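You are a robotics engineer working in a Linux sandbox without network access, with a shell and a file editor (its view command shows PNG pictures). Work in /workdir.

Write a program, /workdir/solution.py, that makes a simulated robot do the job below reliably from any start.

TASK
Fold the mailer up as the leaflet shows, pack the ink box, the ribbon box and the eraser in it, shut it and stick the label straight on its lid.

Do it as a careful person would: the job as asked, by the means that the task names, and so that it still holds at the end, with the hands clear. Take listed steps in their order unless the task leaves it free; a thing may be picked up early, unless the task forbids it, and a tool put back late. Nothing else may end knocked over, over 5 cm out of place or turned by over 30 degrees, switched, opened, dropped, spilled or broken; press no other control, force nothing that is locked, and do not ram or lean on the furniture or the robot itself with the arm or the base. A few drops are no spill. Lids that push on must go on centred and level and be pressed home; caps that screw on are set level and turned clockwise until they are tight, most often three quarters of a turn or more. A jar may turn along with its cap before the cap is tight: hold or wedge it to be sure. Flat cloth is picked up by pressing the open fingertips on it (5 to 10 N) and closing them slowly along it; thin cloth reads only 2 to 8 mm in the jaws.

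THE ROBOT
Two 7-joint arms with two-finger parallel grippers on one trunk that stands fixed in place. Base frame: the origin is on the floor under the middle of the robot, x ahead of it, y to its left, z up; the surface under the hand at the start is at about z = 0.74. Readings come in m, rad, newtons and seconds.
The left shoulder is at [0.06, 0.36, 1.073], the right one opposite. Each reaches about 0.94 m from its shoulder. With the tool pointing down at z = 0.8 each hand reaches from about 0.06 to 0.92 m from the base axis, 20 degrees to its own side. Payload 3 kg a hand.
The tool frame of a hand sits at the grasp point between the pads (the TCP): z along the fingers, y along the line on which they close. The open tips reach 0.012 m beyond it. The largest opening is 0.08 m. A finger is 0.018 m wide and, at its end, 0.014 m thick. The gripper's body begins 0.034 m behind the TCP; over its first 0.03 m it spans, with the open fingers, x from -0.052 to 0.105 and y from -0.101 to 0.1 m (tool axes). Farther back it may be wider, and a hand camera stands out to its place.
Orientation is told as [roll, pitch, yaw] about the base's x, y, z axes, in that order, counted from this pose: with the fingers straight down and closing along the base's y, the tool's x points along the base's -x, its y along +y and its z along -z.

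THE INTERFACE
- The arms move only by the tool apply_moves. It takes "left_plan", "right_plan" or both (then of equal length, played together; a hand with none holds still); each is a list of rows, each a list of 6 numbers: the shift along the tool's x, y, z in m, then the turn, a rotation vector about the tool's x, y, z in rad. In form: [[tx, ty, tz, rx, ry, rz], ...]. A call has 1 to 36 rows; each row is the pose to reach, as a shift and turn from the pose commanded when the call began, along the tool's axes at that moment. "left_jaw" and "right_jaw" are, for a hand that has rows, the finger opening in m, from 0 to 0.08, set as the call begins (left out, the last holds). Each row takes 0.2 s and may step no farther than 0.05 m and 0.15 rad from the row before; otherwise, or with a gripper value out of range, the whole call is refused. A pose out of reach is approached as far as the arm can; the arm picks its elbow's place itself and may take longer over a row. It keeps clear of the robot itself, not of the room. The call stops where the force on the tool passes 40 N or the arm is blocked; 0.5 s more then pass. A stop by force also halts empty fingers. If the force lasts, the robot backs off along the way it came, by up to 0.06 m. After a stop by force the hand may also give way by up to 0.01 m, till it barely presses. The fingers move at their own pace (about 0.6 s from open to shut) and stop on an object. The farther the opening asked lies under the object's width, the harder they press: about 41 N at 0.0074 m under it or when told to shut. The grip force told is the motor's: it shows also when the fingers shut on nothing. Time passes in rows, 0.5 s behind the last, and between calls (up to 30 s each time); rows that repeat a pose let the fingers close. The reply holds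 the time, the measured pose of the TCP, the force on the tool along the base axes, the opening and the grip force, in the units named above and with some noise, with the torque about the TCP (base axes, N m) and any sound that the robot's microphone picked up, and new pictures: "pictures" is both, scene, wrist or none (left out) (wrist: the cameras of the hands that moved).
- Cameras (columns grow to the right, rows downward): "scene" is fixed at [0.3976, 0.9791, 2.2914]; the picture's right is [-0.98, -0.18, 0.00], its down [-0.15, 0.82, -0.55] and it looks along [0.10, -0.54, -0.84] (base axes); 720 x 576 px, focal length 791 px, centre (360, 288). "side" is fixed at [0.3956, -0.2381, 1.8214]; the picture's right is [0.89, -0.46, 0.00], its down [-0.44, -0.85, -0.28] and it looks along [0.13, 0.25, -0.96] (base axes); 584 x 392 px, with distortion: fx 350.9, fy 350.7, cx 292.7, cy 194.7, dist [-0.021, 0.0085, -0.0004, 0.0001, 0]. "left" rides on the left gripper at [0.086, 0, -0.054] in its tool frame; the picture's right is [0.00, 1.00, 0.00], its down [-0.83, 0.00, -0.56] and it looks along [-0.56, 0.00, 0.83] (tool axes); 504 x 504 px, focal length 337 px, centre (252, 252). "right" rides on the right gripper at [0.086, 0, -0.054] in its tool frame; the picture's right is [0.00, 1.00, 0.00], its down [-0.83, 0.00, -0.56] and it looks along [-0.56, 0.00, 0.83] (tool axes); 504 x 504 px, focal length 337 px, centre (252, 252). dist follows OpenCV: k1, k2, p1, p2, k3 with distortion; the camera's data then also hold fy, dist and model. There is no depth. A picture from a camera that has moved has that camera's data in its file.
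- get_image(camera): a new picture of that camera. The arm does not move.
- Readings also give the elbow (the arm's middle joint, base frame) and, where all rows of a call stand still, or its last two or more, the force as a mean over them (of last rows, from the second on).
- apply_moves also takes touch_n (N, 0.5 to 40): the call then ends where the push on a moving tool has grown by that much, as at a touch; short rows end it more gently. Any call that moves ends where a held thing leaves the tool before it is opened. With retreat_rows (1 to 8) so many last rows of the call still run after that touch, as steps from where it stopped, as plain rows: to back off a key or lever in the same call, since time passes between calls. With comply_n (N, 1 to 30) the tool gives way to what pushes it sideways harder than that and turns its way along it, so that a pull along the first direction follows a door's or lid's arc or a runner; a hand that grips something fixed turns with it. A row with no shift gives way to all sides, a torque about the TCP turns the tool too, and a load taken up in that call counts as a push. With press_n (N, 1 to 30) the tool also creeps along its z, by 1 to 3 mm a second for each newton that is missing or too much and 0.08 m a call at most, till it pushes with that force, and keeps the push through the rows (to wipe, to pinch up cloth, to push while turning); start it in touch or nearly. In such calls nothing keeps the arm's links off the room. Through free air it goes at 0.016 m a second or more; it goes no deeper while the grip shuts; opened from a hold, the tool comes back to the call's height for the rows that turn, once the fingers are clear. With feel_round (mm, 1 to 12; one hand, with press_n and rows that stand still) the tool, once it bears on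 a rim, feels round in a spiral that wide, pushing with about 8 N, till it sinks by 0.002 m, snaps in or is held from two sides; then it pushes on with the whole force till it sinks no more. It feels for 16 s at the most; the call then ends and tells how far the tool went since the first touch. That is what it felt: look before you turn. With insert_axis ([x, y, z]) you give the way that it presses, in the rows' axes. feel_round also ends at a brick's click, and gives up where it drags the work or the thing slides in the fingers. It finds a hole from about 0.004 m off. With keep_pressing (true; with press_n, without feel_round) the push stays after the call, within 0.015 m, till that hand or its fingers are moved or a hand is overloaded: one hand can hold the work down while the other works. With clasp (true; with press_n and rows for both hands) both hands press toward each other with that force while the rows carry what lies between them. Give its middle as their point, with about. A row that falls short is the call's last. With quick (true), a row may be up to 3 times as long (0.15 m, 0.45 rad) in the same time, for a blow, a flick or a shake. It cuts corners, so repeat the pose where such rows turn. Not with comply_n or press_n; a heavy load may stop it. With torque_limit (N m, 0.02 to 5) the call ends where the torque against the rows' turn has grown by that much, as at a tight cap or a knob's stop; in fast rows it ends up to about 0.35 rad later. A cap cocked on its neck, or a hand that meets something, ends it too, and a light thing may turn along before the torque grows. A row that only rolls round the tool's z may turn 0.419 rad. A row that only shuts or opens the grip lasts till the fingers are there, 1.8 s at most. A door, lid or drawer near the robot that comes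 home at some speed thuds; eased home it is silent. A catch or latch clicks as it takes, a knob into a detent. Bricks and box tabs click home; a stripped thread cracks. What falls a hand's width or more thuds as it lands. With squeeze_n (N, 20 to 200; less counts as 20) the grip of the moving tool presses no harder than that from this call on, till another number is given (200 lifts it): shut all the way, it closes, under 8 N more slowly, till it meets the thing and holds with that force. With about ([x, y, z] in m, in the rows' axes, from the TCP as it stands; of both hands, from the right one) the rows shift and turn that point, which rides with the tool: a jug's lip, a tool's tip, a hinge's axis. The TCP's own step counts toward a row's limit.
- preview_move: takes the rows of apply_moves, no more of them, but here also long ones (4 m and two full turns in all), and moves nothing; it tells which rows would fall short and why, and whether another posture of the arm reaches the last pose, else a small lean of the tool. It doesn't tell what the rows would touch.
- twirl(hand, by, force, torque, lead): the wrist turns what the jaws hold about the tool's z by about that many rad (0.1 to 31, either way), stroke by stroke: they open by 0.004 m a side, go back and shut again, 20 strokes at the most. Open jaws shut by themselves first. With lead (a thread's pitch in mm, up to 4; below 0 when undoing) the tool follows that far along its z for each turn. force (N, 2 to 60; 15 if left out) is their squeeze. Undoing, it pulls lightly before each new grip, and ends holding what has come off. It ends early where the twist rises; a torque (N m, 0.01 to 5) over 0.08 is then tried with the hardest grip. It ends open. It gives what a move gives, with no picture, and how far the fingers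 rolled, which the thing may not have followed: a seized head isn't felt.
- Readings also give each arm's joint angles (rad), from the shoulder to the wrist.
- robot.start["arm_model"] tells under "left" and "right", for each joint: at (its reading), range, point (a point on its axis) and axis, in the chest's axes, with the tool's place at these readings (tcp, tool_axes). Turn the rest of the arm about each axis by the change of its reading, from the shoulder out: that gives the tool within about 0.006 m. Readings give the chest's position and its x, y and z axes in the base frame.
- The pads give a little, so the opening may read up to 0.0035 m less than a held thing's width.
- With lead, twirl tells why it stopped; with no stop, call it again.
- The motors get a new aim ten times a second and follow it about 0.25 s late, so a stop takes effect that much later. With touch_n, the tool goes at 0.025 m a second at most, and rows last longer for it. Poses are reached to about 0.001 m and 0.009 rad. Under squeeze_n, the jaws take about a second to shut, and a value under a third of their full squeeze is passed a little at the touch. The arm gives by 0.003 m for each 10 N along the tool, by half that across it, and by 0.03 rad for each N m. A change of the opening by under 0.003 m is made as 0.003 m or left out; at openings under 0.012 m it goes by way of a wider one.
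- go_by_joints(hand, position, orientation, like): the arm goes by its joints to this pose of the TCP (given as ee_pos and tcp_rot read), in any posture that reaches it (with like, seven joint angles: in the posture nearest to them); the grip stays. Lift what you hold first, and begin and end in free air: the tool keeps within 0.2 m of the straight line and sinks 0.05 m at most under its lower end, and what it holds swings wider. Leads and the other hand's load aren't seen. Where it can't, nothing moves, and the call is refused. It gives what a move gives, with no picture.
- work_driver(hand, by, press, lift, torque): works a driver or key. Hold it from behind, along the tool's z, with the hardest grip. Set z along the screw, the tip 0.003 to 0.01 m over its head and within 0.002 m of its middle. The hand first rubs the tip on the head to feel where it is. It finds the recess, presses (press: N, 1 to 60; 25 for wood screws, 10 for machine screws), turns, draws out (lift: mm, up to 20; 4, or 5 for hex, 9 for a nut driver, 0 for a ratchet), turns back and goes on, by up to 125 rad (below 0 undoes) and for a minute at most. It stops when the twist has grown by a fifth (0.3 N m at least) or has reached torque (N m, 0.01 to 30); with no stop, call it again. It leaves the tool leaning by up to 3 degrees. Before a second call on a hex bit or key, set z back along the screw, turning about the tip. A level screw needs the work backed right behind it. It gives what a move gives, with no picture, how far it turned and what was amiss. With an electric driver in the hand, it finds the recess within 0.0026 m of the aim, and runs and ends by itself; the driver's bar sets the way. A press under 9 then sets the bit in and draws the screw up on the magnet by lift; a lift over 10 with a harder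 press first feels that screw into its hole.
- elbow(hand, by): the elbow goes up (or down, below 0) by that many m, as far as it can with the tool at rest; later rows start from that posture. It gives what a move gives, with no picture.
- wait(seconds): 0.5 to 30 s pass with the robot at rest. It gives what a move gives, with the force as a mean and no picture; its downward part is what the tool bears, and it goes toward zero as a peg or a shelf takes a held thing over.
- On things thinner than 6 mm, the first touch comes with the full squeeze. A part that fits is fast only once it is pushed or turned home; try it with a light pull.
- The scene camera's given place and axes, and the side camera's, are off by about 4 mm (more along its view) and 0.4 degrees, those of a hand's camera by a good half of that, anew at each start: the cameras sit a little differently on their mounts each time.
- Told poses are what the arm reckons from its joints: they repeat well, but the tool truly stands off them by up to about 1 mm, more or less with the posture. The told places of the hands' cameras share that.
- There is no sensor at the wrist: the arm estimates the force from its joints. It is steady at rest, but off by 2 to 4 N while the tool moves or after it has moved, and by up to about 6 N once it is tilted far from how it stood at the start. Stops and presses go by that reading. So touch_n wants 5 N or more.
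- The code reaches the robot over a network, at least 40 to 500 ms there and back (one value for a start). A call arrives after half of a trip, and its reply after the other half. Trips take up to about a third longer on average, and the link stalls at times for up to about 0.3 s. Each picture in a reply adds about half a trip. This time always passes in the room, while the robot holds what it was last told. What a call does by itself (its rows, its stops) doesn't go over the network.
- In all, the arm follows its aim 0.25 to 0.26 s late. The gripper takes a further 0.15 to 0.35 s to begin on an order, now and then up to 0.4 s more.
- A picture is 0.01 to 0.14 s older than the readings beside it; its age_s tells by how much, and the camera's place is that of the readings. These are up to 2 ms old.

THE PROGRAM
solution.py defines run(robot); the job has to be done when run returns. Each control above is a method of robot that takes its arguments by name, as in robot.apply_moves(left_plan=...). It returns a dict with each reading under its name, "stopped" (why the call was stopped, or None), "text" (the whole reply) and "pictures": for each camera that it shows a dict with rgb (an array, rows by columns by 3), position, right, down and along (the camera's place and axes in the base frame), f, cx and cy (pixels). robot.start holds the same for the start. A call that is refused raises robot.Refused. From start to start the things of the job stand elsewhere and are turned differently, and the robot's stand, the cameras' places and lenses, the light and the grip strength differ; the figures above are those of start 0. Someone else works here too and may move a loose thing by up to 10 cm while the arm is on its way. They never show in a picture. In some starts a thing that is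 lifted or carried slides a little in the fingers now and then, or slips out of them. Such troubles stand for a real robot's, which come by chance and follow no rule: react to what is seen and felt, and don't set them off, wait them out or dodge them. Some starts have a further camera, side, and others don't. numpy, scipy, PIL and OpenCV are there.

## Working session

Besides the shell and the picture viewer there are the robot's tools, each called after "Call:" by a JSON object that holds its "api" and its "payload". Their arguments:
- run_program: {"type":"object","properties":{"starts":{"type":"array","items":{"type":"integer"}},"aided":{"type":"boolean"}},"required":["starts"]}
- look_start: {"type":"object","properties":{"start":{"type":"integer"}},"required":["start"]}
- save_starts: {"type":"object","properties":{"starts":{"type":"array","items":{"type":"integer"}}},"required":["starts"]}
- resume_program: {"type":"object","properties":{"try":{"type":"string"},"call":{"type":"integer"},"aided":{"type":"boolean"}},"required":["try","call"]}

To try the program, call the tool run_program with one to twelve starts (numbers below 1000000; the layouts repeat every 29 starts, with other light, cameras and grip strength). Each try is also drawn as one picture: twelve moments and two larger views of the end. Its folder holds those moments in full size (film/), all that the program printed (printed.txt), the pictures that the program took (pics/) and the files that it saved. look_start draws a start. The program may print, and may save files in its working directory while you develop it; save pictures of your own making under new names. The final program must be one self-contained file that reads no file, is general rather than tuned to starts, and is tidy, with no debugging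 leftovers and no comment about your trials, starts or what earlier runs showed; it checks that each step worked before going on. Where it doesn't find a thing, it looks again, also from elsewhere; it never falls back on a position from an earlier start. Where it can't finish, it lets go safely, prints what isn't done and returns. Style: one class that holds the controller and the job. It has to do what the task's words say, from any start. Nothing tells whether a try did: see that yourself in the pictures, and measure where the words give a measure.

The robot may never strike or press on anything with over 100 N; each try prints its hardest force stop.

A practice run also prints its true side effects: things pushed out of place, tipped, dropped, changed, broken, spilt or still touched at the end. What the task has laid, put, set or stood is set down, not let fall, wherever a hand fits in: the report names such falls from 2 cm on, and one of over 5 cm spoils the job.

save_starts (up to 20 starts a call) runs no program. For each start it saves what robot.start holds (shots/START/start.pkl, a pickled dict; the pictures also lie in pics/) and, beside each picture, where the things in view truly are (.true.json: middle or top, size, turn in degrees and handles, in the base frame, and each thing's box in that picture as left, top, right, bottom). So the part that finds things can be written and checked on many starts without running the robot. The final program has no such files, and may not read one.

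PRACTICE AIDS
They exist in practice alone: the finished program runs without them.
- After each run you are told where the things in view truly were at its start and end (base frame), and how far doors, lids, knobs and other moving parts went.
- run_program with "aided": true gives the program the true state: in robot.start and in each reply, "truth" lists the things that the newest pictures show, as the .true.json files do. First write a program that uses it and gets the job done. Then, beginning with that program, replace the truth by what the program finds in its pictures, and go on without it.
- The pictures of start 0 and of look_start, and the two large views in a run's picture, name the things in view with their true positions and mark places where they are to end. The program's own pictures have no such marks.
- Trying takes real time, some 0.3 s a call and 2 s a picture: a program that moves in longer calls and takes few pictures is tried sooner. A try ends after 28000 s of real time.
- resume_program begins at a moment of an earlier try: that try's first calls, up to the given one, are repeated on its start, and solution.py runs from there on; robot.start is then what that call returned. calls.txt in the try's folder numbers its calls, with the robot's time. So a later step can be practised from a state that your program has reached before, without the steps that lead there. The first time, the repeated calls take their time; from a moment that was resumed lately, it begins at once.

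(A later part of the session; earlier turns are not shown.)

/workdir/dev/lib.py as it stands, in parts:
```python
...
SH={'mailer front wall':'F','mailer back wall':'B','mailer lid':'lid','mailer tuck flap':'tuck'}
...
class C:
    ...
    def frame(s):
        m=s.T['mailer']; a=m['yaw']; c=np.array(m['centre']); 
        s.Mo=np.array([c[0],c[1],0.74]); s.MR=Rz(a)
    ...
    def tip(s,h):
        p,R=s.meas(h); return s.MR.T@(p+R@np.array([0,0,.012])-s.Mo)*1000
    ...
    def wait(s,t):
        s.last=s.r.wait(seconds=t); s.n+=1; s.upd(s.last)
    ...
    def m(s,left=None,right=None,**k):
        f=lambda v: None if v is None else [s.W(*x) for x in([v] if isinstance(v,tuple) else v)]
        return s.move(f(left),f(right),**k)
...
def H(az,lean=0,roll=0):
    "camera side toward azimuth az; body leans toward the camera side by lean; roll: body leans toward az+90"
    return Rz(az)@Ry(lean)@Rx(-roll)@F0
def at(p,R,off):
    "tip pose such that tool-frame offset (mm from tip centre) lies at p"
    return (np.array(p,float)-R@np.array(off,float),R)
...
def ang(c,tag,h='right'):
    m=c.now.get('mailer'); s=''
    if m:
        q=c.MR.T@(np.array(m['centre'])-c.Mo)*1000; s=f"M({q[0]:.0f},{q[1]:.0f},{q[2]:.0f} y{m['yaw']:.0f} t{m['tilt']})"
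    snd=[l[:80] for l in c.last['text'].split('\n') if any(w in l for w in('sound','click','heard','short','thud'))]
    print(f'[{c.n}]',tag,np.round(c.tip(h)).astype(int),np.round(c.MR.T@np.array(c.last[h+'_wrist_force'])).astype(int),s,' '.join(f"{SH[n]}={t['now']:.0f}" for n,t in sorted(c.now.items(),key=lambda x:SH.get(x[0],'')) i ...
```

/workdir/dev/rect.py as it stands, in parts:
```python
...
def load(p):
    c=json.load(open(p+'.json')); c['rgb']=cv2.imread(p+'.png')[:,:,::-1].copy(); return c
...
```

Call:
{"api": "run_program", "payload": {"starts": [1], "aided": true}}

```text
start 1: the program ran to its end; ended at 73 s after 20 calls; force stops 0; side effects: mo box lid is still touched; picture: runs/011_start1/film.png
truly, at the start (base frame, m): mailer middle [0.391, -0.034, 0.741], turned -96.0 degrees; ink box middle [0.596, 0.282, 0.749], turned -81.0 degrees; mailer inside top [0.395, -0.034, 0.743], turned -96.0 degrees; ribbon box middle [0.394, 0.29, 0.748], turned 144.0 degrees; eraser middle [0.387, -0.313, 0.748], turned 104.0 degrees; label middle [0.531, -0.258, 0.799], turned -121.0 degrees; mailer left inner wall middle [0.411, 0.15, 0.741], turned to -0.0 degrees (shut 90.0, open 0.0); mailer left wall top middle [0.407, 0.119, 0.741], turned to -0.0 degrees (shut 90.0, open 0.0); mailer left back ear middle [0.481, 0.07, 0.741], turned to 0.0 degrees (shut 90.0, open 0.0); mailer left outer wall middle [0.404, 0.088, 0.741], turned to -0.0 degrees (shut 90.0, open 0.0); label feeder middle [0.563, -0.277, 0.775], turned -121.0 degrees; mailer left lid wing middle [0.56, 0.052, 0.741], turned to 0.0 degrees (shut 90.0, open 0.0); mailer right lid wing middle [0.538, -0.153, 0.741], turned to 0.0 degrees (shut 90.0, open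 0.0); mailer right back ear middle [0.457, -0.154, 0.741], turned to 0.0 degrees (shut 90.0, open 0.0); mailer left front ear middle [0.325, 0.086, 0.741], turned to -0.0 degrees (shut 90.0, open 0.0); mailer lid middle [0.549, -0.051, 0.741], turned to -0.0 degrees (shut 90.0, open 0.0)
truly, at the end (base frame, m): mailer middle [0.393, -0.033, 0.742], turned -96.0 degrees; ink box middle [0.596, 0.282, 0.749], turned -81.0 degrees; mailer inside top [0.397, -0.034, 0.743], turned -96.0 degrees; ribbon box middle [0.394, 0.29, 0.748], turned 144.0 degrees; eraser middle [0.387, -0.313, 0.748], turned 104.0 degrees; label middle [0.531, -0.258, 0.799], turned -121.0 degrees; mailer left lid wing middle [0.562, 0.052, 0.742], turned to 0.4 degrees (shut 90.0, open 0.0); mailer right lid wing middle [0.541, -0.149, 0.753], turned to 34.5 degrees (shut 90.0, open 0.0); mailer lid middle [0.551, -0.05, 0.741], turned to 0.0 degrees (shut 90.0, open 0.0); label feeder middle [0.563, -0.277, 0.775], turned -121.0 degrees; mailer left back ear middle [0.483, 0.07, 0.742], turned to 0.4 degrees (shut 90.0, open 0.0); mailer right back ear middle [0.46, -0.153, 0.742], turned to 0.1 degrees (shut 90.0, open 0.0); mailer tuck flap middle [0.625, -0.058, 0.742], turned to 0.2 degrees (shut 90.0, open 0.0); mailer back wall middle [0.473, -0.042, 0.742], turned to -0.1 degrees (shut 90.0, open 0.0); mailer right wall top middle [0.377, -0.186, 0.742], turned to -0.0 degrees (shut 90.0, open 0.0); mailer left outer wall middle [0.406, 0.088, 0.742], turned to 0.3 degrees (shut 90.0, open 0.0)
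truly, parts that move: mailer left inner wall turns from 90 (shut) to 0 (open) degrees: -0 at the start, -0 to -0 on the way, -0 at the end; mailer left wall top turns from 90 (shut) to 0 (open) degrees: -0 at the start, -0 to -0 on the way, -0 at the end; mailer left back ear turns from 90 (shut) to 0 (open) degrees: 0 at the start, 0 to 0.4 on the way, 0.4 at the end; mailer left outer wall turns from 90 (shut) to 0 (open) degrees: -0 at the start, -0 to 0.3 on the way, 0.3 at the end; mailer left lid wing turns from 90 (shut) to 0 (open) degrees: 0 at the start, 0 to 0.4 on the way, 0.4 at the end; mailer right lid wing turns from 90 (shut) to 0 (open) degrees: 0 at the start, 0 to 172 on the way, 34.5 at the end; mailer right back ear turns from 90 (shut) to 0 (open) degrees: 0 at the start, 0 to 0.1 on the way, 0.1 at the end; mailer left front ear turns from 90 (shut) to 0 (open) degrees: -0 at the start, -0 to -0 on the way, -0 at the end
[5] hold t=10.3 l:[-71.6, 160.3, 5.0] F[-2.0, -6.7, 15.5] o0.0  M[0.392, -0.034, 0.742] y-96.0 t0 
[7] 64 [110 167  33] [2 2 0] M(-1,2,2 y-96 t0) Rw=65 
[8] fold [ 59 168   7] [1 0 4] M(-1,2,2 y-96 t0) Rw=172 
[9] rel [120 167  60] [ 1  0 -1] M(-1,2,2 y-96 t0) Rw=91 
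[11] back70 [ 83 167  34] [-2 -1  0] M(-1,2,2 y-96 t0) Rw=68 
[12] rel [ 60 167  33] [ 1 -1 -1] M(-1,2,2 y-96 t0) Rw=71 
[13] back50 [ 94 168  29] [-2  0  0] M(-1,2,2 y-96 t0) Rw=49 
[14] rel [ 59 168  33] [2 1 0] M(-1,2,2 y-96 t0) Rw=71 
[15] back25 [103 168  18] [-1  0  1] M(-1,2,2 y-96 t0) Rw=25 
[16] rel [ 57 168  33] [ 1  0 -1] M(-1,2,2 y-96 t0) Rw=56 
[17] back3 [106 168   5] [0 0 1] M(-1,2,2 y-96 t0) Rw=4 
[18] rel [ 58 167  33] [ 1  0 -1] M(-1,2,2 y-96 t0) Rw=34 
[19] rel [143 167   1] [ 0 -1  0] M(-1,2,2 y-96 t0) Rw=34 
[20] wait [143 167   1] [ 0 -1  0] M(-1,2,2 y-96 t0) Rw=34
```

```bash
cd /workdir
cat > dev/steps.py <<'E'
from lib import *
def cs(a): return np.cos(a*D),np.sin(a*D)
def see_all(c):
    c.m(left=([-110,70,300],H(-90,-30)),right=([150,70,300],H(-90,-30)),left_jaw=0,right_jaw=0,pictures='both')
    print(sorted(SH[n] for n in c.now if n in SH))
def hold_flap(c,h,n=22):
    s=1 if h=='right' else -1; R=H(0 if s>0 else 180,12)
    c.m(**{h:[([s*190,0,120],R),([s*178,0,10],R)],h+'_jaw':.06}); c.hold(h,n)
def walls(c):
    R=H(90); x=-10
    c.m(left=[([-100,150,200],H(180)),([x,270,60],R),([x,270,6],R)])
    c.m(left=([x,270,-4],R),touch_n=5,step=.002,hold=0); z=c.tip('left')[2]+.3; c.z0=z; ang(c,'table','left')
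    arc=lambda a,r:([x,208+9+r*cs(a)[0],z+r*cs(a)[1]],R)
    c.m(left=[([x,268,z],R)]+[arc(a,45.5) for a in range(0,41,4)],step=.004); ang(c,'tuck','left')
    c.m(left=[([x,269,25],R),([x,269,z+1],R)],step=.01); ang(c,'reseat','left')
    def edge(b,l,t):
        return np.array([x,51.5,1.5])+sum(L*np.array([0,*cs(a)]) for L,a in((56.7,b),(99.7,b+l),(48,b+l+t)))
    def pose(b):
        l=.75*b; t=22+min(b,20)*.4; p=edge(b,l,t); lean=np.interp(p[2],[25,90],[0,42])
        return at(p,H(90,lean),[-9,0,-np.interp(b,[0,30],[16,14])])
    for bs in((0,1,2,4,6,8,10),(13,16,19,22,25),(29,33,37,41,45),(50,55)):
        c.m(left=[pose(b) for b in bs],step=.015); ang(c,'b%d'%bs[-1],'left')
    def on(b,l,s,lean):
        p=np.array([x,51.5,1.5])+(56.7+min(s,0))*np.array([0,*cs(b)])+max(s,0)*np.array([0,*cs(b+l)])
        a=b+l if s>0 else b
        p=p+1.5*np.array([0,cs(a)[1],-cs(a)[0]])
        return at(p,H(90,lean),[-9,0,0])
    for q in([(57,38,115,42),(60,35,80,42),(70,28,50,42)],[(80,20,25,42),(90,12,5,40),(100,10,-10,35)],[(110,10,-15,28),(120,10,-18,20),(135,10,-20,10),(150,10,-22,0)],[(160,10,-22,0),(168,0,-24,0)],[(174,0,-24,0)]):
        c.m(left=[on(*v) for v in q],step=.015); ang(c,'on%s'%(q[-1],),'left')
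    c.wait(3); ang(c,'dwell','left')
    c.m(left=[on(*v) for v in[(160,0,-22,0),(140,0,-20,10),(120,0,-18,25),(100,0,-10,42),(85,0,-10,45)]]+[([x,130,70],H(90,30))],step=.02); ang(c,'rel','left')
E
cat > solution.py <<'E'
import sys; sys.path.insert(0,'/workdir/dev')
from steps import *
def run(robot):
    c=C(robot); c.frame(); see_all(c)
    hold_flap(c,'right'); walls(c)
E
```

```text
(no output)
```

Call:
{"api": "run_program", "payload": {"starts": [16], "aided": true}}

```text
start 16: the program ran to its end; ended at 49 s after 20 calls; force stops 1, the hardest at 48 N; side effects: mo box right inner is still touched; picture: runs/012_start16/film.png
truly, at the start (base frame, m): mailer middle [0.454, -0.014, 0.741], turned -85.0 degrees; ink box middle [0.584, 0.256, 0.749], turned -146.0 degrees; mailer inside top [0.458, -0.014, 0.743], turned -85.0 degrees; ribbon box middle [0.611, 0.391, 0.748], turned 67.0 degrees; eraser middle [0.57, -0.343, 0.748], turned -16.0 degrees; label middle [0.652, -0.262, 0.799], turned -79.0 degrees; label feeder middle [0.689, -0.254, 0.775], turned -79.0 degrees; mailer right lid wing middle [0.621, -0.103, 0.741], turned to 0.0 degrees (shut 90.0, open 0.0); mailer right back ear middle [0.542, -0.12, 0.741], turned to 0.0 degrees (shut 90.0, open 0.0); mailer right inner wall middle [0.469, -0.198, 0.741], turned to -0.0 degrees (shut 90.0, open 0.0); mailer left lid wing middle [0.604, 0.101, 0.741], turned to 0.0 degrees (shut 90.0, open 0.0); mailer right wall top middle [0.467, -0.168, 0.741], turned to -0.0 degrees (shut 90.0, open 0.0); leaflet middle [0.882, -0.057, 0.873], turned -95.0 degrees; mailer left back ear middle [0.523, 0.104, 0.741], turned to 0.0 degrees (shut 90.0, open 0.0); mailer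 right outer wall middle [0.464, -0.136, 0.741], turned to -0.0 degrees (shut 90.0, open 0.0); mailer left inner wall middle [0.439, 0.17, 0.741], turned to -0.0 degrees (shut 90.0, open 0.0)
truly, at the end (base frame, m): mailer middle [0.443, -0.017, 0.742], turned -82.0 degrees; ink box middle [0.584, 0.256, 0.749], turned -146.0 degrees; mailer inside top [0.447, -0.016, 0.743], turned -82.0 degrees; ribbon box middle [0.611, 0.391, 0.748], turned 67.0 degrees; eraser middle [0.57, -0.343, 0.748], turned -16.0 degrees; label middle [0.652, -0.262, 0.799], turned -79.0 degrees; mailer right inner wall middle [0.47, -0.199, 0.741], turned to 0.3 degrees (shut 90.0, open 0.0); mailer right wall top middle [0.465, -0.169, 0.741], turned to -0.2 degrees (shut 90.0, open 0.0); mailer right outer wall middle [0.461, -0.137, 0.742], turned to -0.0 degrees (shut 90.0, open 0.0); mailer lid middle [0.6, 0.006, 0.742], turned to 0.1 degrees (shut 90.0, open 0.0); mailer back wall middle [0.522, -0.005, 0.742], turned to -0.1 degrees (shut 90.0, open 0.0); mailer right back ear middle [0.537, -0.116, 0.742], turned to 0.4 degrees (shut 90.0, open 0.0); mailer right front ear middle [0.382, -0.139, 0.742], turned to 0.6 degrees (shut 90.0, open 0.0); mailer tuck flap middle [0.674, 0.017, 0.742], turned to 0.6 degrees (shut 90.0, open 0.0); mailer left lid wing middle [0.585, 0.108, 0.742], turned to 0.4 degrees (shut 90.0, open 0.0); mailer right lid wing middle [0.615, -0.095, 0.742], turned to 0.3 degrees (shut 90.0, open 0.0)
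truly, parts that move: mailer right lid wing turns from 90 (shut) to 0 (open) degrees: 0 at the start, 0 to 0.3 on the way, 0.3 at the end; mailer right back ear turns from 90 (shut) to 0 (open) degrees: 0 at the start, 0 to 0.4 on the way, 0.4 at the end; mailer right inner wall turns from 90 (shut) to 0 (open) degrees: -0 at the start, -0 to 0.7 on the way, 0.3 at the end; mailer left lid wing turns from 90 (shut) to 0 (open) degrees: 0 at the start, 0 to 0.4 on the way, 0.4 at the end; mailer right wall top turns from 90 (shut) to 0 (open) degrees: -0 at the start, -0.6 to -0 on the way, -0.2 at the end; mailer left back ear turns from 90 (shut) to 0 (open) degrees: 0 at the start, 0 to 0.1 on the way, 0.1 at the end; mailer right outer wall turns from 90 (shut) to 0 (open) degrees: -0 at the start, -0.1 to -0 on the way, -0 at the end; mailer left inner wall turns from 90 (shut) to 0 (open) degrees: -0 at the start, -0 to -0 on the way, -0 at the end
['Lbe', 'Li', 'Lo', 'Lt', 'Lw', 'Rbe', 'Ri', 'Ro', 'Rt', 'Rw']
[4] hold t=9.9 r:[177.6, 0.0, 5.0] F[0.2, -5.5, 22.6] o60.5  M[0.454, -0.014, 0.742] y-85.0 t0 
[7] table [-12 270   0] [1 0 0] M(0,0,2 y-85 t0)  in row 5 (left hand): the force on the tool changed by as much as was asked; the c
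[8] tuck [-13 258  32] [-3 12  1] M(0,-7,2 y-83 t0) lid=6 tuck=3 
[9] reseat [-10 269   2] [ 0 -1  1] M(1,-5,2 y-84 t0) tuck=1 
[10] b10 [-15 247  48] [-5 12  0] M(1,-11,1 y-82 t0) lid=10 tuck=7  left hand out of reach, approached as far as the arm can: row 10 (row 10: the ar
[11] b25 [-15 247  48] [-5 12  0] M(1,-12,1 y-82 t0) lid=10 tuck=7  left hand out of reach, approached as far as the arm can: row 1 (row 1: the arm 
[12] b45 [-10 140  61] [ 2  0 -2] M(2,-12,2 y-81 t0)  
[13] b55 [-10  91  47] [ 2 -1 -3] M(2,-12,2 y-82 t0)  
[14] on(70, 28, 50, 42) [ -9 145   7] [-1 -1  6] M(2,-11,2 y-82 t0)  in row 9 (left hand): the force on the tool passed its limit at 48 N (the readings
[15] on(100, 10, -10, 35) [-11  51  42] [ 1  0 -3] M(2,-11,2 y-82 t0)  
[16] on(150, 10, -22, 0) [-10  30  19] [ 0 -1  0] M(2,-11,2 y-82 t0)  
[17] on(168, 0, -24, 0) [-10  28   9] [0 1 0] M(2,-11,2 y-82 t0)  
[18] on(174, 0, -24, 0) [-10  27   6] [ 0  0 -1] M(2,-11,2 y-82 t0)  
[19] dwell [-10  27   6] [ 0  0 -1] M(2,-11,2 y-82 t0)  
[20] rel [-10 129  69] [ 1  0 -3] M(2,-11,2 y-82 t0)
```

```bash
cd /workdir; ls; ls runs | tail -5; cat dev/lib.py
```

```text
dev
pics
runs
shots
solution.py
start0
tmp
008_start1
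009_start1
010_start1
011_start1
012_start16
import numpy as np, os, sys, time, json
from scipy.spatial.transform import Rotation as Rot
R0=np.diag([-1.,1,-1]); D=np.pi/180
def rpy(r,p,y): return Rot.from_euler('xyz',[r,p,y]).as_matrix()@R0
def Rx(a): return Rot.from_rotvec([a*D,0,0]).as_matrix()
def Ry(a): return Rot.from_rotvec([0,a*D,0]).as_matrix()
def Rz(a): return Rot.from_rotvec([0,0,a*D]).as_matrix()
SH={'mailer front wall':'F','mailer back wall':'B','mailer lid':'lid','mailer tuck flap':'tuck'}
for s_,n_ in(('left','L'),('right','R')):
    for a_,b_ in(('front ear','fe'),('back ear','be'),('outer wall','o'),('wall top','t'),('inner wall','i'),('lid wing','w')):
        SH[f'mailer {s_} {a_}']=n_+b_
class C:
    def __init__(s,robot):
        s.r=robot; s.last=robot.start; s.cmd={}; s.T={}; s.n=0
        for h in('left','right'): s.sync(h)
        s.upd(robot.start)
    def upd(s,r):
        s.now={t['name']:t for t in r.get('truth',[])}; s.T.update(s.now)
    def meas(s,h): return np.array(s.last[h+'_ee_pos']), rpy(*s.last[h+'_tcp_rot'])
    def sync(s,h): s.cmd[h]=s.meas(h)
    def frame(s):
        m=s.T['mailer']; a=m['yaw']; c=np.array(m['centre']); 
        s.Mo=np.array([c[0],c[1],0.74]); s.MR=Rz(a)
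    def W(s,p,R):
        "mailer frame mm (tip point) -> world TCP"
        Rw=s.MR@R
        return s.Mo+s.MR@(np.array(p,float)/1000)-Rw@np.array([0,0,0.012]),Rw
    def tip(s,h):
        p,R=s.meas(h); return s.MR.T@(p+R@np.array([0,0,.012])-s.Mo)*1000
    def rep(s,tag='',hs=('left','right')):
        o=f"[{s.n}] {tag} t={s.last.get('clock')} "
        for h in hs:
            o+=f"{h[0]}:{np.round(s.tip(h),1).tolist()} F{np.round(s.MR.T@np.array(s.last[h+'_wrist_force']),1).tolist()} o{s.last[h+'_opening']*1000:.1f} "
        if s.last.get('stopped'): o+=' STOP '+str(s.last['stopped'])[8:80]
        for l in s.last['text'].split('\n'):
            if any(w in l for w in('sound','click','heard','short','thud')): o+=' | '+l[:200]
        m=s.now.get('mailer')
        if m: o+=f" M{m['centre']} y{m['yaw']} t{m['tilt']} "
        o+=' '.join(f"{SH[n]}={t['now']:.0f}" for n,t in sorted(s.now.items(),key=lambda x:SH.get(x[0],'')) if n in SH and abs(t['now'])>0.5)
        print(o,flush=True)
    def call(s,**k):
        s.last=s.r.apply_moves(**k); s.n+=1; s.upd(s.last); return s.last
    def pic(s,cam):
        r=s.r.get_image(camera=cam); s.n+=1; s.upd(r); return r
    def wait(s,t):
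        s.last=s.r.wait(seconds=t); s.n+=1; s.upd(s.last)
    def move(s,left=None,right=None,step=.03,turn=.12,hold=1,tag=None,**k):
        "left/right: list of world poses (p,R), equal length"
        P={h:v for h,v in(('left',left),('right',right)) if v is not None}
        P={h:([v] if isinstance(v,tuple) else v) for h,v in P.items()}
        N=max(len(v) for v in P.values())
        P={h:[s.cmd[h]]+v+[v[-1]]*(N-len(v)) for h,v in P.items()}
        seq={h:[] for h in P}
        for i in range(N):
            n=1
            for h,v in P.items():
                n=max(n,np.ceil(np.linalg.norm(v[i+1][0]-v[i][0])/step-1e-6),np.ceil(Rot.from_matrix(v[i][1].T@v[i+1][1]).magnitude()/turn-1e-6))
            n=int(n)
            for h,v in P.items():
                rv=Rot.from_matrix(v[i][1].T@v[i+1][1]).as_rotvec()
                for j in range(1,n+1):
                    seq[h].append((v[i][0]+(v[i+1][0]-v[i][0])*j/n, v[i][1]@Rot.from_rotvec(rv*j/n).as_matrix()))
        for h in seq: seq[h]+=[seq[h][-1]]*hold
        L=len(next(iter(seq.values()))); pics=k.pop('pictures',None); i=0
        while i<L:
            j=min(L,i+36)
            for h in seq:
                for q in range(i,j):
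                    if Rot.from_matrix(s.cmd[h][1].T@seq[h][q][1]).magnitude()>2.8: j=q;break
            a={}
            for h in seq:
                p0,Ra=s.cmd[h]
                a[h+'_plan']=[[float(x) for x in(*(Ra.T@(p-p0)),*Rot.from_matrix(Ra.T@R).as_rotvec())] for p,R in seq[h][i:j]]
            if j==L and pics: a['pictures']=pics
            s.call(**a,**k)
            if s.last['stopped'] or 'press_n' in k or 'comply_n' in k:
                for h in seq: s.sync(h)
            else:
                for h in seq: s.cmd[h]=seq[h][j-1]
            if s.last['stopped']: break
            i=j
        if tag is not None: s.rep(tag,tuple(P))
        return s.last['stopped']
    def m(s,left=None,right=None,**k):
        f=lambda v: None if v is None else [s.W(*x) for x in([v] if isinstance(v,tuple) else v)]
        return s.move(f(left),f(right),**k)
F0=np.diag([1.,-1,-1])
def H(az,lean=0,roll=0):
    "camera side toward azimuth az; body leans toward the camera side by lean; roll: body leans toward az+90"
    return Rz(az)@Ry(lean)@Rx(-roll)@F0
def at(p,R,off):
    "tip pose such that tool-frame offset (mm from tip centre) lies at p"
    return (np.array(p,float)-R@np.array(off,float),R)
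def _hold(s,h,n=12,depth=10,keep=True):
    p,R=s.cmd[h]
    s.move(**{h:(p-[0,0,depth/1000],R)},touch_n=5,step=.002,hold=0)
    ax=[float(v) for v in s.cmd[h][1].T@np.array([0,0,-1.])]
    k={} if abs(ax[2])>.999 else {'insert_axis':ax}
    s.move(**{h:s.cmd[h]},press_n=n,hold=4,keep_pressing=keep,tag='hold',**k)
C.hold=_hold
def _brief(s,tag,h):
    m=s.now.get('mailer'); c=s.MR.T@(np.array(m['centre'])-s.Mo)*1000
    print(tag,np.round(s.tip(h),1),np.round(s.MR.T@np.array(s.last[h+'_wrist_force']),1),'M',np.round(c[:2]),m['yaw'],(s.last['stopped'] or '')[:60])
C.brief=_brief
def ang(c,tag,h='right'):
    m=c.now.get('mailer'); s=''
    if m:
        q=c.MR.T@(np.array(m['centre'])-c.Mo)*1000; s=f"M({q[0]:.0f},{q[1]:.0f},{q[2]:.0f} y{m['yaw']:.0f} t{m['tilt']})"
    snd=[l[:80] for l in c.last['text'].split('\n') if any(w in l for w in('sound','click','heard','short','thud'))]
    print(f'[{c.n}]',tag,np.round(c.tip(h)).astype(int),np.round(c.MR.T@np.array(c.last[h+'_wrist_force'])).astype(int),s,' '.join(f"{SH[n]}={t['now']:.0f}" for n,t in sorted(c.now.items(),key=lambda x:SH.get(x[0],'')) if n in SH and abs(t['now'])>0.7),(c.last['stopped'] or '')[8:90],*snd,flush=True)
```

```bash
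cd /workdir; cat dev/steps.py; cat solution.py; cat runs/012_start16/printed.txt | cut -c1-400; ls runs/012_start16 runs/012_start16/film
```

```text
from lib import *
def cs(a): return np.cos(a*D),np.sin(a*D)
def see_all(c):
    c.m(left=([-110,70,300],H(-90,-30)),right=([150,70,300],H(-90,-30)),left_jaw=0,right_jaw=0,pictures='both')
    print(sorted(SH[n] for n in c.now if n in SH))
def hold_flap(c,h,n=22):
    s=1 if h=='right' else -1; R=H(0 if s>0 else 180,12)
    c.m(**{h:[([s*190,0,120],R),([s*178,0,10],R)],h+'_jaw':.06}); c.hold(h,n)
def walls(c):
    R=H(90); x=-10
    c.m(left=[([-100,150,200],H(180)),([x,270,60],R),([x,270,6],R)])
    c.m(left=([x,270,-4],R),touch_n=5,step=.002,hold=0); z=c.tip('left')[2]+.3; c.z0=z; ang(c,'table','left')
    arc=lambda a,r:([x,208+9+r*cs(a)[0],z+r*cs(a)[1]],R)
    c.m(left=[([x,268,z],R)]+[arc(a,45.5) for a in range(0,41,4)],step=.004); ang(c,'tuck','left')
    c.m(left=[([x,269,25],R),([x,269,z+1],R)],step=.01); ang(c,'reseat','left')
    def edge(b,l,t):
        return np.array([x,51.5,1.5])+sum(L*np.array([0,*cs(a)]) for L,a in((56.7,b),(99.7,b+l),(48,b+l+t)))
    def pose(b):
        l=.75*b; t=22+min(b,20)*.4; p=edge(b,l,t); lean=np.interp(p[2],[25,90],[0,42])
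        return at(p,H(90,lean),[-9,0,-np.interp(b,[0,30],[16,14])])
    for bs in((0,1,2,4,6,8,10),(13,16,19,22,25),(29,33,37,41,45),(50,55)):
        c.m(left=[pose(b) for b in bs],step=.015); ang(c,'b%d'%bs[-1],'left')
    def on(b,l,s,lean):
        p=np.array([x,51.5,1.5])+(56.7+min(s,0))*np.array([0,*cs(b)])+max(s,0)*np.array([0,*cs(b+l)])
        a=b+l if s>0 else b
        p=p+1.5*np.array([0,cs(a)[1],-cs(a)[0]])
        return at(p,H(90,lean),[-9,0,0])
    for q in([(57,38,115,42),(60,35,80,42),(70,28,50,42)],[(80,20,25,42),(90,12,5,40),(100,10,-10,35)],[(110,10,-15,28),(120,10,-18,20),(135,10,-20,10),(150,10,-22,0)],[(160,10,-22,0),(168,0,-24,0)],[(174,0,-24,0)]):
        c.m(left=[on(*v) for v in q],step=.015); ang(c,'on%s'%(q[-1],),'left')
    c.wait(3); ang(c,'dwell','left')
    c.m(left=[on(*v) for v in[(160,0,-22,0),(140,0,-20,10),(120,0,-18,25),(100,0,-10,42),(85,0,-10,45)]]+[([x,130,70],H(90,30))],step=.02); ang(c,'rel','left')
import sys; sys.path.insert(0,'/workdir/dev')
from steps import *
def run(robot):
    c=C(robot); c.frame(); see_all(c)
    hold_flap(c,'right'); walls(c)
['Lbe', 'Li', 'Lo', 'Lt', 'Lw', 'Rbe', 'Ri', 'Ro', 'Rt', 'Rw']
[4] hold t=9.9 r:[177.6, 0.0, 5.0] F[0.2, -5.5, 22.6] o60.5  M[0.454, -0.014, 0.742] y-85.0 t0 
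[7] table [-12 270   0] [1 0 0] M(0,0,2 y-85 t0)  in row 5 (left hand): the force on the tool changed by as much as was asked; the c
[8] tuck [-13 258  32] [-3 12  1] M(0,-7,2 y-83 t0) lid=6 tuck=3 
[9] reseat [-10 269   2] [ 0 -1  1] M(1,-5,2 y-84 t0) tuck=1 
[10] b10 [-15 247  48] [-5 12  0] M(1,-11,1 y-82 t0) lid=10 tuck=7  left hand out of reach, approached as far as the arm can: row 10 (row 10: the ar
[11] b25 [-15 247  48] [-5 12  0] M(1,-12,1 y-82 t0) lid=10 tuck=7  left hand out of reach, approached as far as the arm can: row 1 (row 1: the arm 
[12] b45 [-10 140  61] [ 2  0 -2] M(2,-12,2 y-81 t0)  
[13] b55 [-10  91  47] [ 2 -1 -3] M(2,-12,2 y-82 t0)  
[14] on(70, 28, 50, 42) [ -9 145   7] [-1 -1  6] M(2,-11,2 y-82 t0)  in row 9 (left hand): the force on the tool passed its limit at 48 N (the readings
[15] on(100, 10, -10, 35) [-11  51  42] [ 1  0 -3] M(2,-11,2 y-82 t0)  
[16] on(150, 10, -22, 0) [-10  30  19] [ 0 -1  0] M(2,-11,2 y-82 t0)  
[17] on(168, 0, -24, 0) [-10  28   9] [0 1 0] M(2,-11,2 y-82 t0)  
[18] on(174, 0, -24, 0) [-10  27   6] [ 0  0 -1] M(2,-11,2 y-82 t0)  
[19] dwell [-10  27   6] [ 0  0 -1] M(2,-11,2 y-82 t0)  
[20] rel [-10 129  69] [ 1  0 -3] M(2,-11,2 y-82 t0)  
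runs/012_start16:
calls.txt
film
film.png
pics
printed.txt
solution.py

runs/012_start16/film:
00_0s.png
01_2s.png
02_8s.png
03_8s.png
04_15s.png
05_22s.png
06_28s.png
07_34s.png
08_40s.png
09_40s.png
10_46s.png
11_49s.png
```

View /workdir/runs/012_start16/film.png

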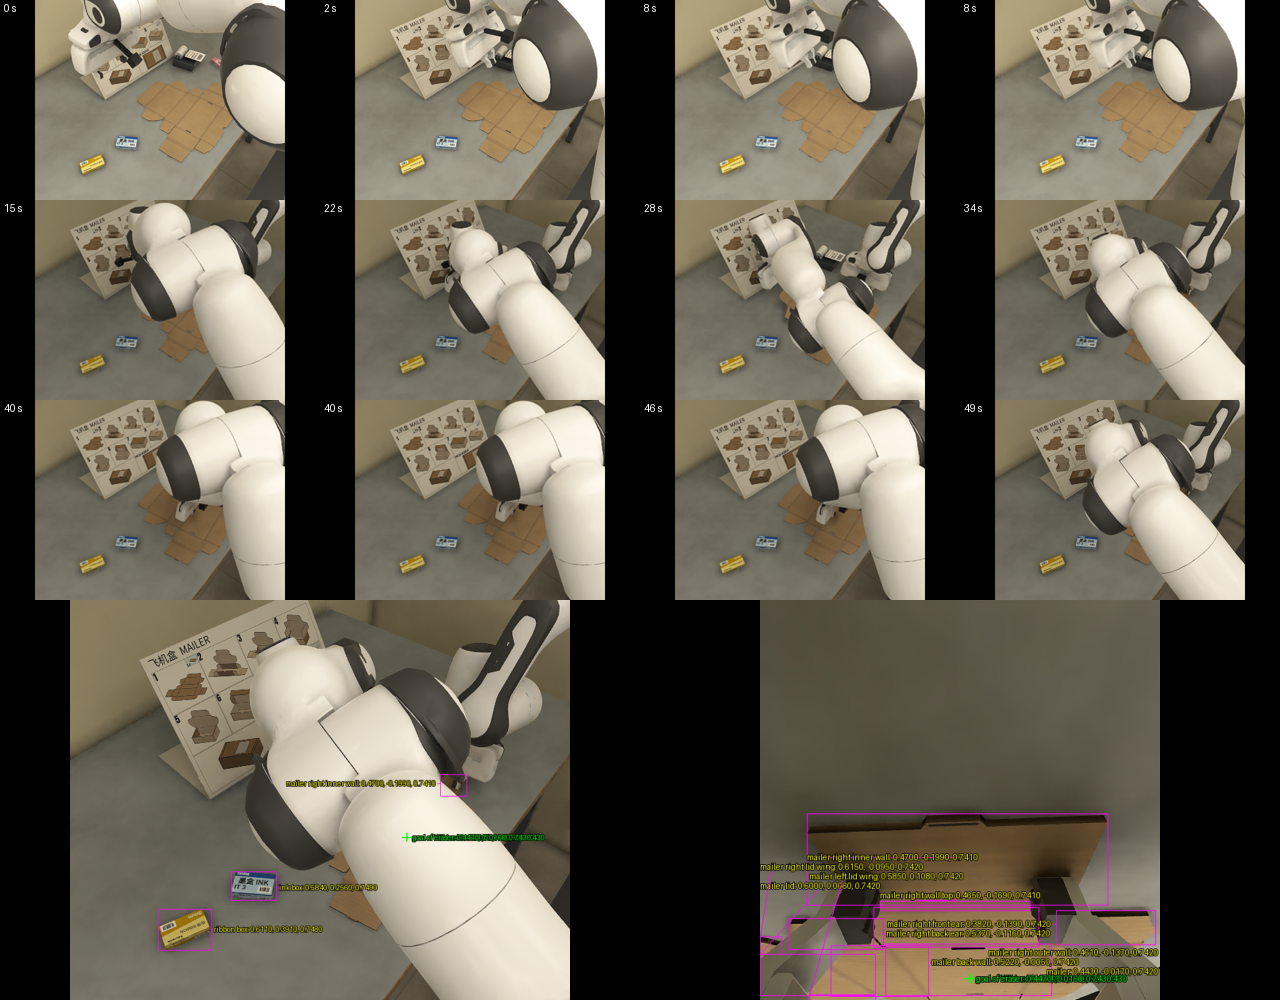

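```bash
cd /workdir; cat runs/012_start16/calls.txt | cut -c1-300; python3 -c "
import pickle
s=pickle.load(open('shots/16/start.pkl','rb'))
print(s.keys())
import pprint; pprint.pprint(s['arm_model'])
print(s['text'])
"
```

```text
1 2.0 s apply_moves
2 6.7 s apply_moves
3 8.3 s apply_moves
4 9.9 s apply_moves
5 15.3 s apply_moves
6 17.2 s apply_moves
7 18.9 s apply_moves
8 22.3 s apply_moves
9 24.1 s apply_moves
10 26.7 s apply_moves
11 27.5 s apply_moves
12 30.4 s apply_moves
13 32.0 s apply_moves
14 34.4 s apply_moves
15 37.4 s apply_moves
16 39.8 s apply_moves
17 40.9 s apply_moves
18 41.9 s apply_moves
19 45.5 s wait
20 49.1 s apply_moves
dict_keys(['stopped', 'text', 'clock', 'left_ee_pos', 'left_tcp_rot', 'left_wrist_force', 'left_moment', 'left_opening', 'left_grasp_force', 'left_joint angles', 'left_elbow', 'right_ee_pos', 'right_tcp_rot', 'right_wrist_force', 'right_moment', 'right_opening', 'right_grasp_force', 'right_joint angles', 'right_elbow', 'chest position', 'chest axes', 'pictures', 'arm_model'])
{'left': {'at': [0.13247,
                 0.07103,
                 0.08098,
                 1.98531,
                 -0.00646,
                 1.08577,
                 0.21572],
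          'axis': [[0.0, 0.0, -1.0],
                   [0.1321, 0.9912, 0.0],
                   [-0.0703, 0.0094, -0.9975],
                   [0.2117, 0.9773, -0.0057],
                   [-0.8639, 0.1899, 0.4665],
                   [0.2146, 0.9767, 0.0],
                   [0.0003, -0.0001, 1.0]],
          'point': [[0.06, 0.36, 0.0],
                    [0.06, 0.36, 0.0],
                    [0.0822, 0.357, 0.3152],
                    [0.1626, 0.3396, 0.3094],
                    [0.5321, 0.2589, 0.2032],
                    [0.5321, 0.2589, 0.2032],
                    [0.618, 0.2401, 0.0962]],
          'range': [[-2.86234, 2.86234],
                    [-1.72788, 1.72788],
                    [-2.86234, 2.86234],
                    [0.10472, 3.03687],
                    [-2.86234, 2.86234],
                    [-0.57596, 3.12414],
                    [-3.64774, 2.07694]],
          'slides': [False, False, False, False, False, False, False],
          'tcp': [0.618, 0.2401, -0.0038],
          'tool_axes': [[-1.0, 0.0006, 0.0003],
                        [0.0006, 1.0, 0.0001],
                        [-0.0003, 0.0001, -1.0]]},
 'right': {'at': [0.10769, 0.1953, 0.08639, 1.89839, -0.01885, 1.0465, 0.20246],
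           'axis': [[0.0, 0.0, 1.0],
                    [-0.1075, 0.9942, 0.0],
                    [0.1929, 0.0209, 0.981],
                    [-0.1912, 0.9814, 0.0167],
                    [0.8492, 0.1739, -0.4986],
                    [-0.2005, 0.9797, 0.0004],
                    [0.0021, 0.0008, -1.0]],
           'point': [[0.06, -0.36, 0.0],
                     [0.06, -0.36, 0.0],
                     [0.121, -0.3534, 0.31],
                     [0.2004, -0.3377, 0.294],
                     [0.5671, -0.2642, 0.1741],
                     [0.5671, -0.2642, 0.1741],
                     [0.6535, -0.2465, 0.0673]],
           'range': [[-2.86234, 2.86234],
                     [-1.72788, 1.72788],
                     [-2.86234, 2.86234],
                     [0.10472, 3.03687],
                     [-2.86234, 2.86234],
                     [-0.57596, 3.12414],
                     [-3.64774, 2.07694]],
           'slides': [False, False, False, False, False, False, False],
           'tcp': [0.6537, -0.2464, -0.0327],
           'tool_axes': [[-1.0, 0.0006, -0.0021],
                         [0.0006, 1.0, 0.0008],
                         [0.0021, 0.0008, -1.0]]}}
clock: 0.0
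left_ee_pos: [0.618, 0.2399, 1.0691]
left_tcp_rot: [0.0, 0.0, 0.0]
left_wrist_force: [0.0, 0.0, 0.0]
left_moment: [0.0, 0.0, 0.0]
left_opening: 0.08
left_grasp_force: 0.1
left_joint angles: [0.133, 0.072, 0.08, 1.986, -0.007, 1.086, 0.216]
left_elbow: [0.1629, 0.3401, 1.382]
right_ee_pos: [0.6537, -0.2466, 1.0401]
right_tcp_rot: [0.0, -0.002, 0.0]
right_wrist_force: [0.0, 0.0, 0.0]
right_moment: [0.0, 0.0, 0.0]
right_opening: 0.08
right_grasp_force: 0.0
right_joint angles: [0.108, 0.195, 0.086, 1.899, -0.019, 1.047, 0.202]
right_elbow: [0.2001, -0.338, 1.3671]
chest position: [0.0, -0.0001, 1.073]
chest axes: [[1.0, -0.0002, 0.0], [0.0002, 1.0, 0.0], [0.0, 0.0, 1.0]]
```

```bash
cd /workdir; cat runs/011_start1/solution.py; python3 - <<'E'
import pickle,json,glob
s=pickle.load(open('shots/16/start.pkl','rb'))
for f in sorted(glob.glob('shots/16/pics/*.true.json')):
    t=json.load(open(f)); 
    t=t if isinstance(t,list) else t.get('things',t)
    print(f,[x['name'].replace('mailer ','') for x in t])
print([x for x in t if 'wall' in x['name']][:1])
E
```

```text
import sys; sys.path.insert(0,'/workdir/dev')
from lib import *
def run(robot):
    c=C(robot); c.frame()
    L=H(180); R=H(0)
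    c.m(left=([-150,160,200],L),right=([150,168,200],R),left_jaw=0,right_jaw=0)
    c.m(left=([-72,160,8],H(180,10)),right=([143,168,8],R))
    c.m(right=([143,168,-4],R),touch_n=5,step=.002)
    z=c.tip('right')[2]+.3
    c.hold('left',15)
    c.m(right=([143,168,z],R),pictures='wrist')
    arc=lambda a,r,dz:([82+9+r*np.cos(a*D),168,z+r*np.sin(a*D)-dz],R)
    c.m(right=[arc(a,44,0) for a in range(0,36,4)]+[([141,168,22],R),([141,168,z+.5],R)]+[arc(a,44.5,8) for a in range(12,66,4)],step=.006); ang(c,'64')
    def cor(a,rho=32): return ([82+9+rho*np.cos(a*D)+1.5*np.sin(a*D),168,1.5+rho*np.sin(a*D)-1.5*np.cos(a*D)],R)
    c.m(right=[cor(a) for a in range(65,171,5)]+[([59,168,6],R)],step=.008,hold=3); ang(c,'fold')
    c.m(right=[cor(a) for a in range(170,60,-10)]+[([120,168,60],R)],step=.02,hold=3); ang(c,'rel')
    c.m(right=[([55,168,60],R),([55,168,30],R)])
    def back(a,rho=34): return ([82-9+rho*np.cos(a*D)-1.5*np.sin(a*D),168,1.5+rho*np.sin(a*D)+1.5*np.cos(a*D)],R)
    for A in (70,50,25,3):
        c.m(right=[back(a) for a in list(range(100,A,-10))+[A]],hold=2); ang(c,'back%d'%A)
        c.m(right=[back(a) for a in range(A,120,10)],hold=2); ang(c,'rel')
    c.m(right=[([55,168,70],R),([143,168,70],R),([143,168,z+1],R)]); ang(c,'rel')
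    c.wait(20); ang(c,'wait')
shots/16/pics/000_left.true.json ['mailer', 'ink box', 'inside', 'ribbon box', 'eraser', 'label', 'label feeder', 'right lid wing', 'right back ear', 'right inner wall', 'left lid wing', 'right wall top', 'leaflet', 'left back ear', 'right outer wall', 'left inner wall']
shots/16/pics/000_right.true.json ['mailer', 'ink box', 'inside', 'ribbon box', 'eraser', 'label', 'label feeder', 'right lid wing', 'right back ear', 'right inner wall', 'left lid wing', 'right wall top', 'leaflet', 'left back ear', 'right outer wall', 'left inner wall']
shots/16/pics/000_scene.true.json ['mailer', 'ink box', 'inside', 'ribbon box', 'eraser', 'label', 'label feeder', 'right lid wing', 'right back ear', 'right inner wall', 'left lid wing', 'right wall top', 'leaflet', 'left back ear', 'right outer wall', 'left inner wall']
shots/16/pics/000_side.true.json ['mailer', 'ink box', 'inside', 'ribbon box', 'eraser', 'label', 'label feeder', 'right lid wing', 'right back ear', 'right inner wall', 'left lid wing', 'right wall top', 'leaflet', 'left back ear', 'right outer wall', 'left inner wall']
[{'name': 'mailer right inner wall', 'centre': [0.469, -0.198, 0.741], 'handles': [[0.471, -0.219, 0.741]], 'moves': 'turns', 'axis': [-1.0, -0.08, 0.0], 'pivot': [0.467, -0.171, 0.741], 'now': -0.0, 'shut_open': [90.0, 0.0], 'box': [187, 174, 217, 209]}]
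```

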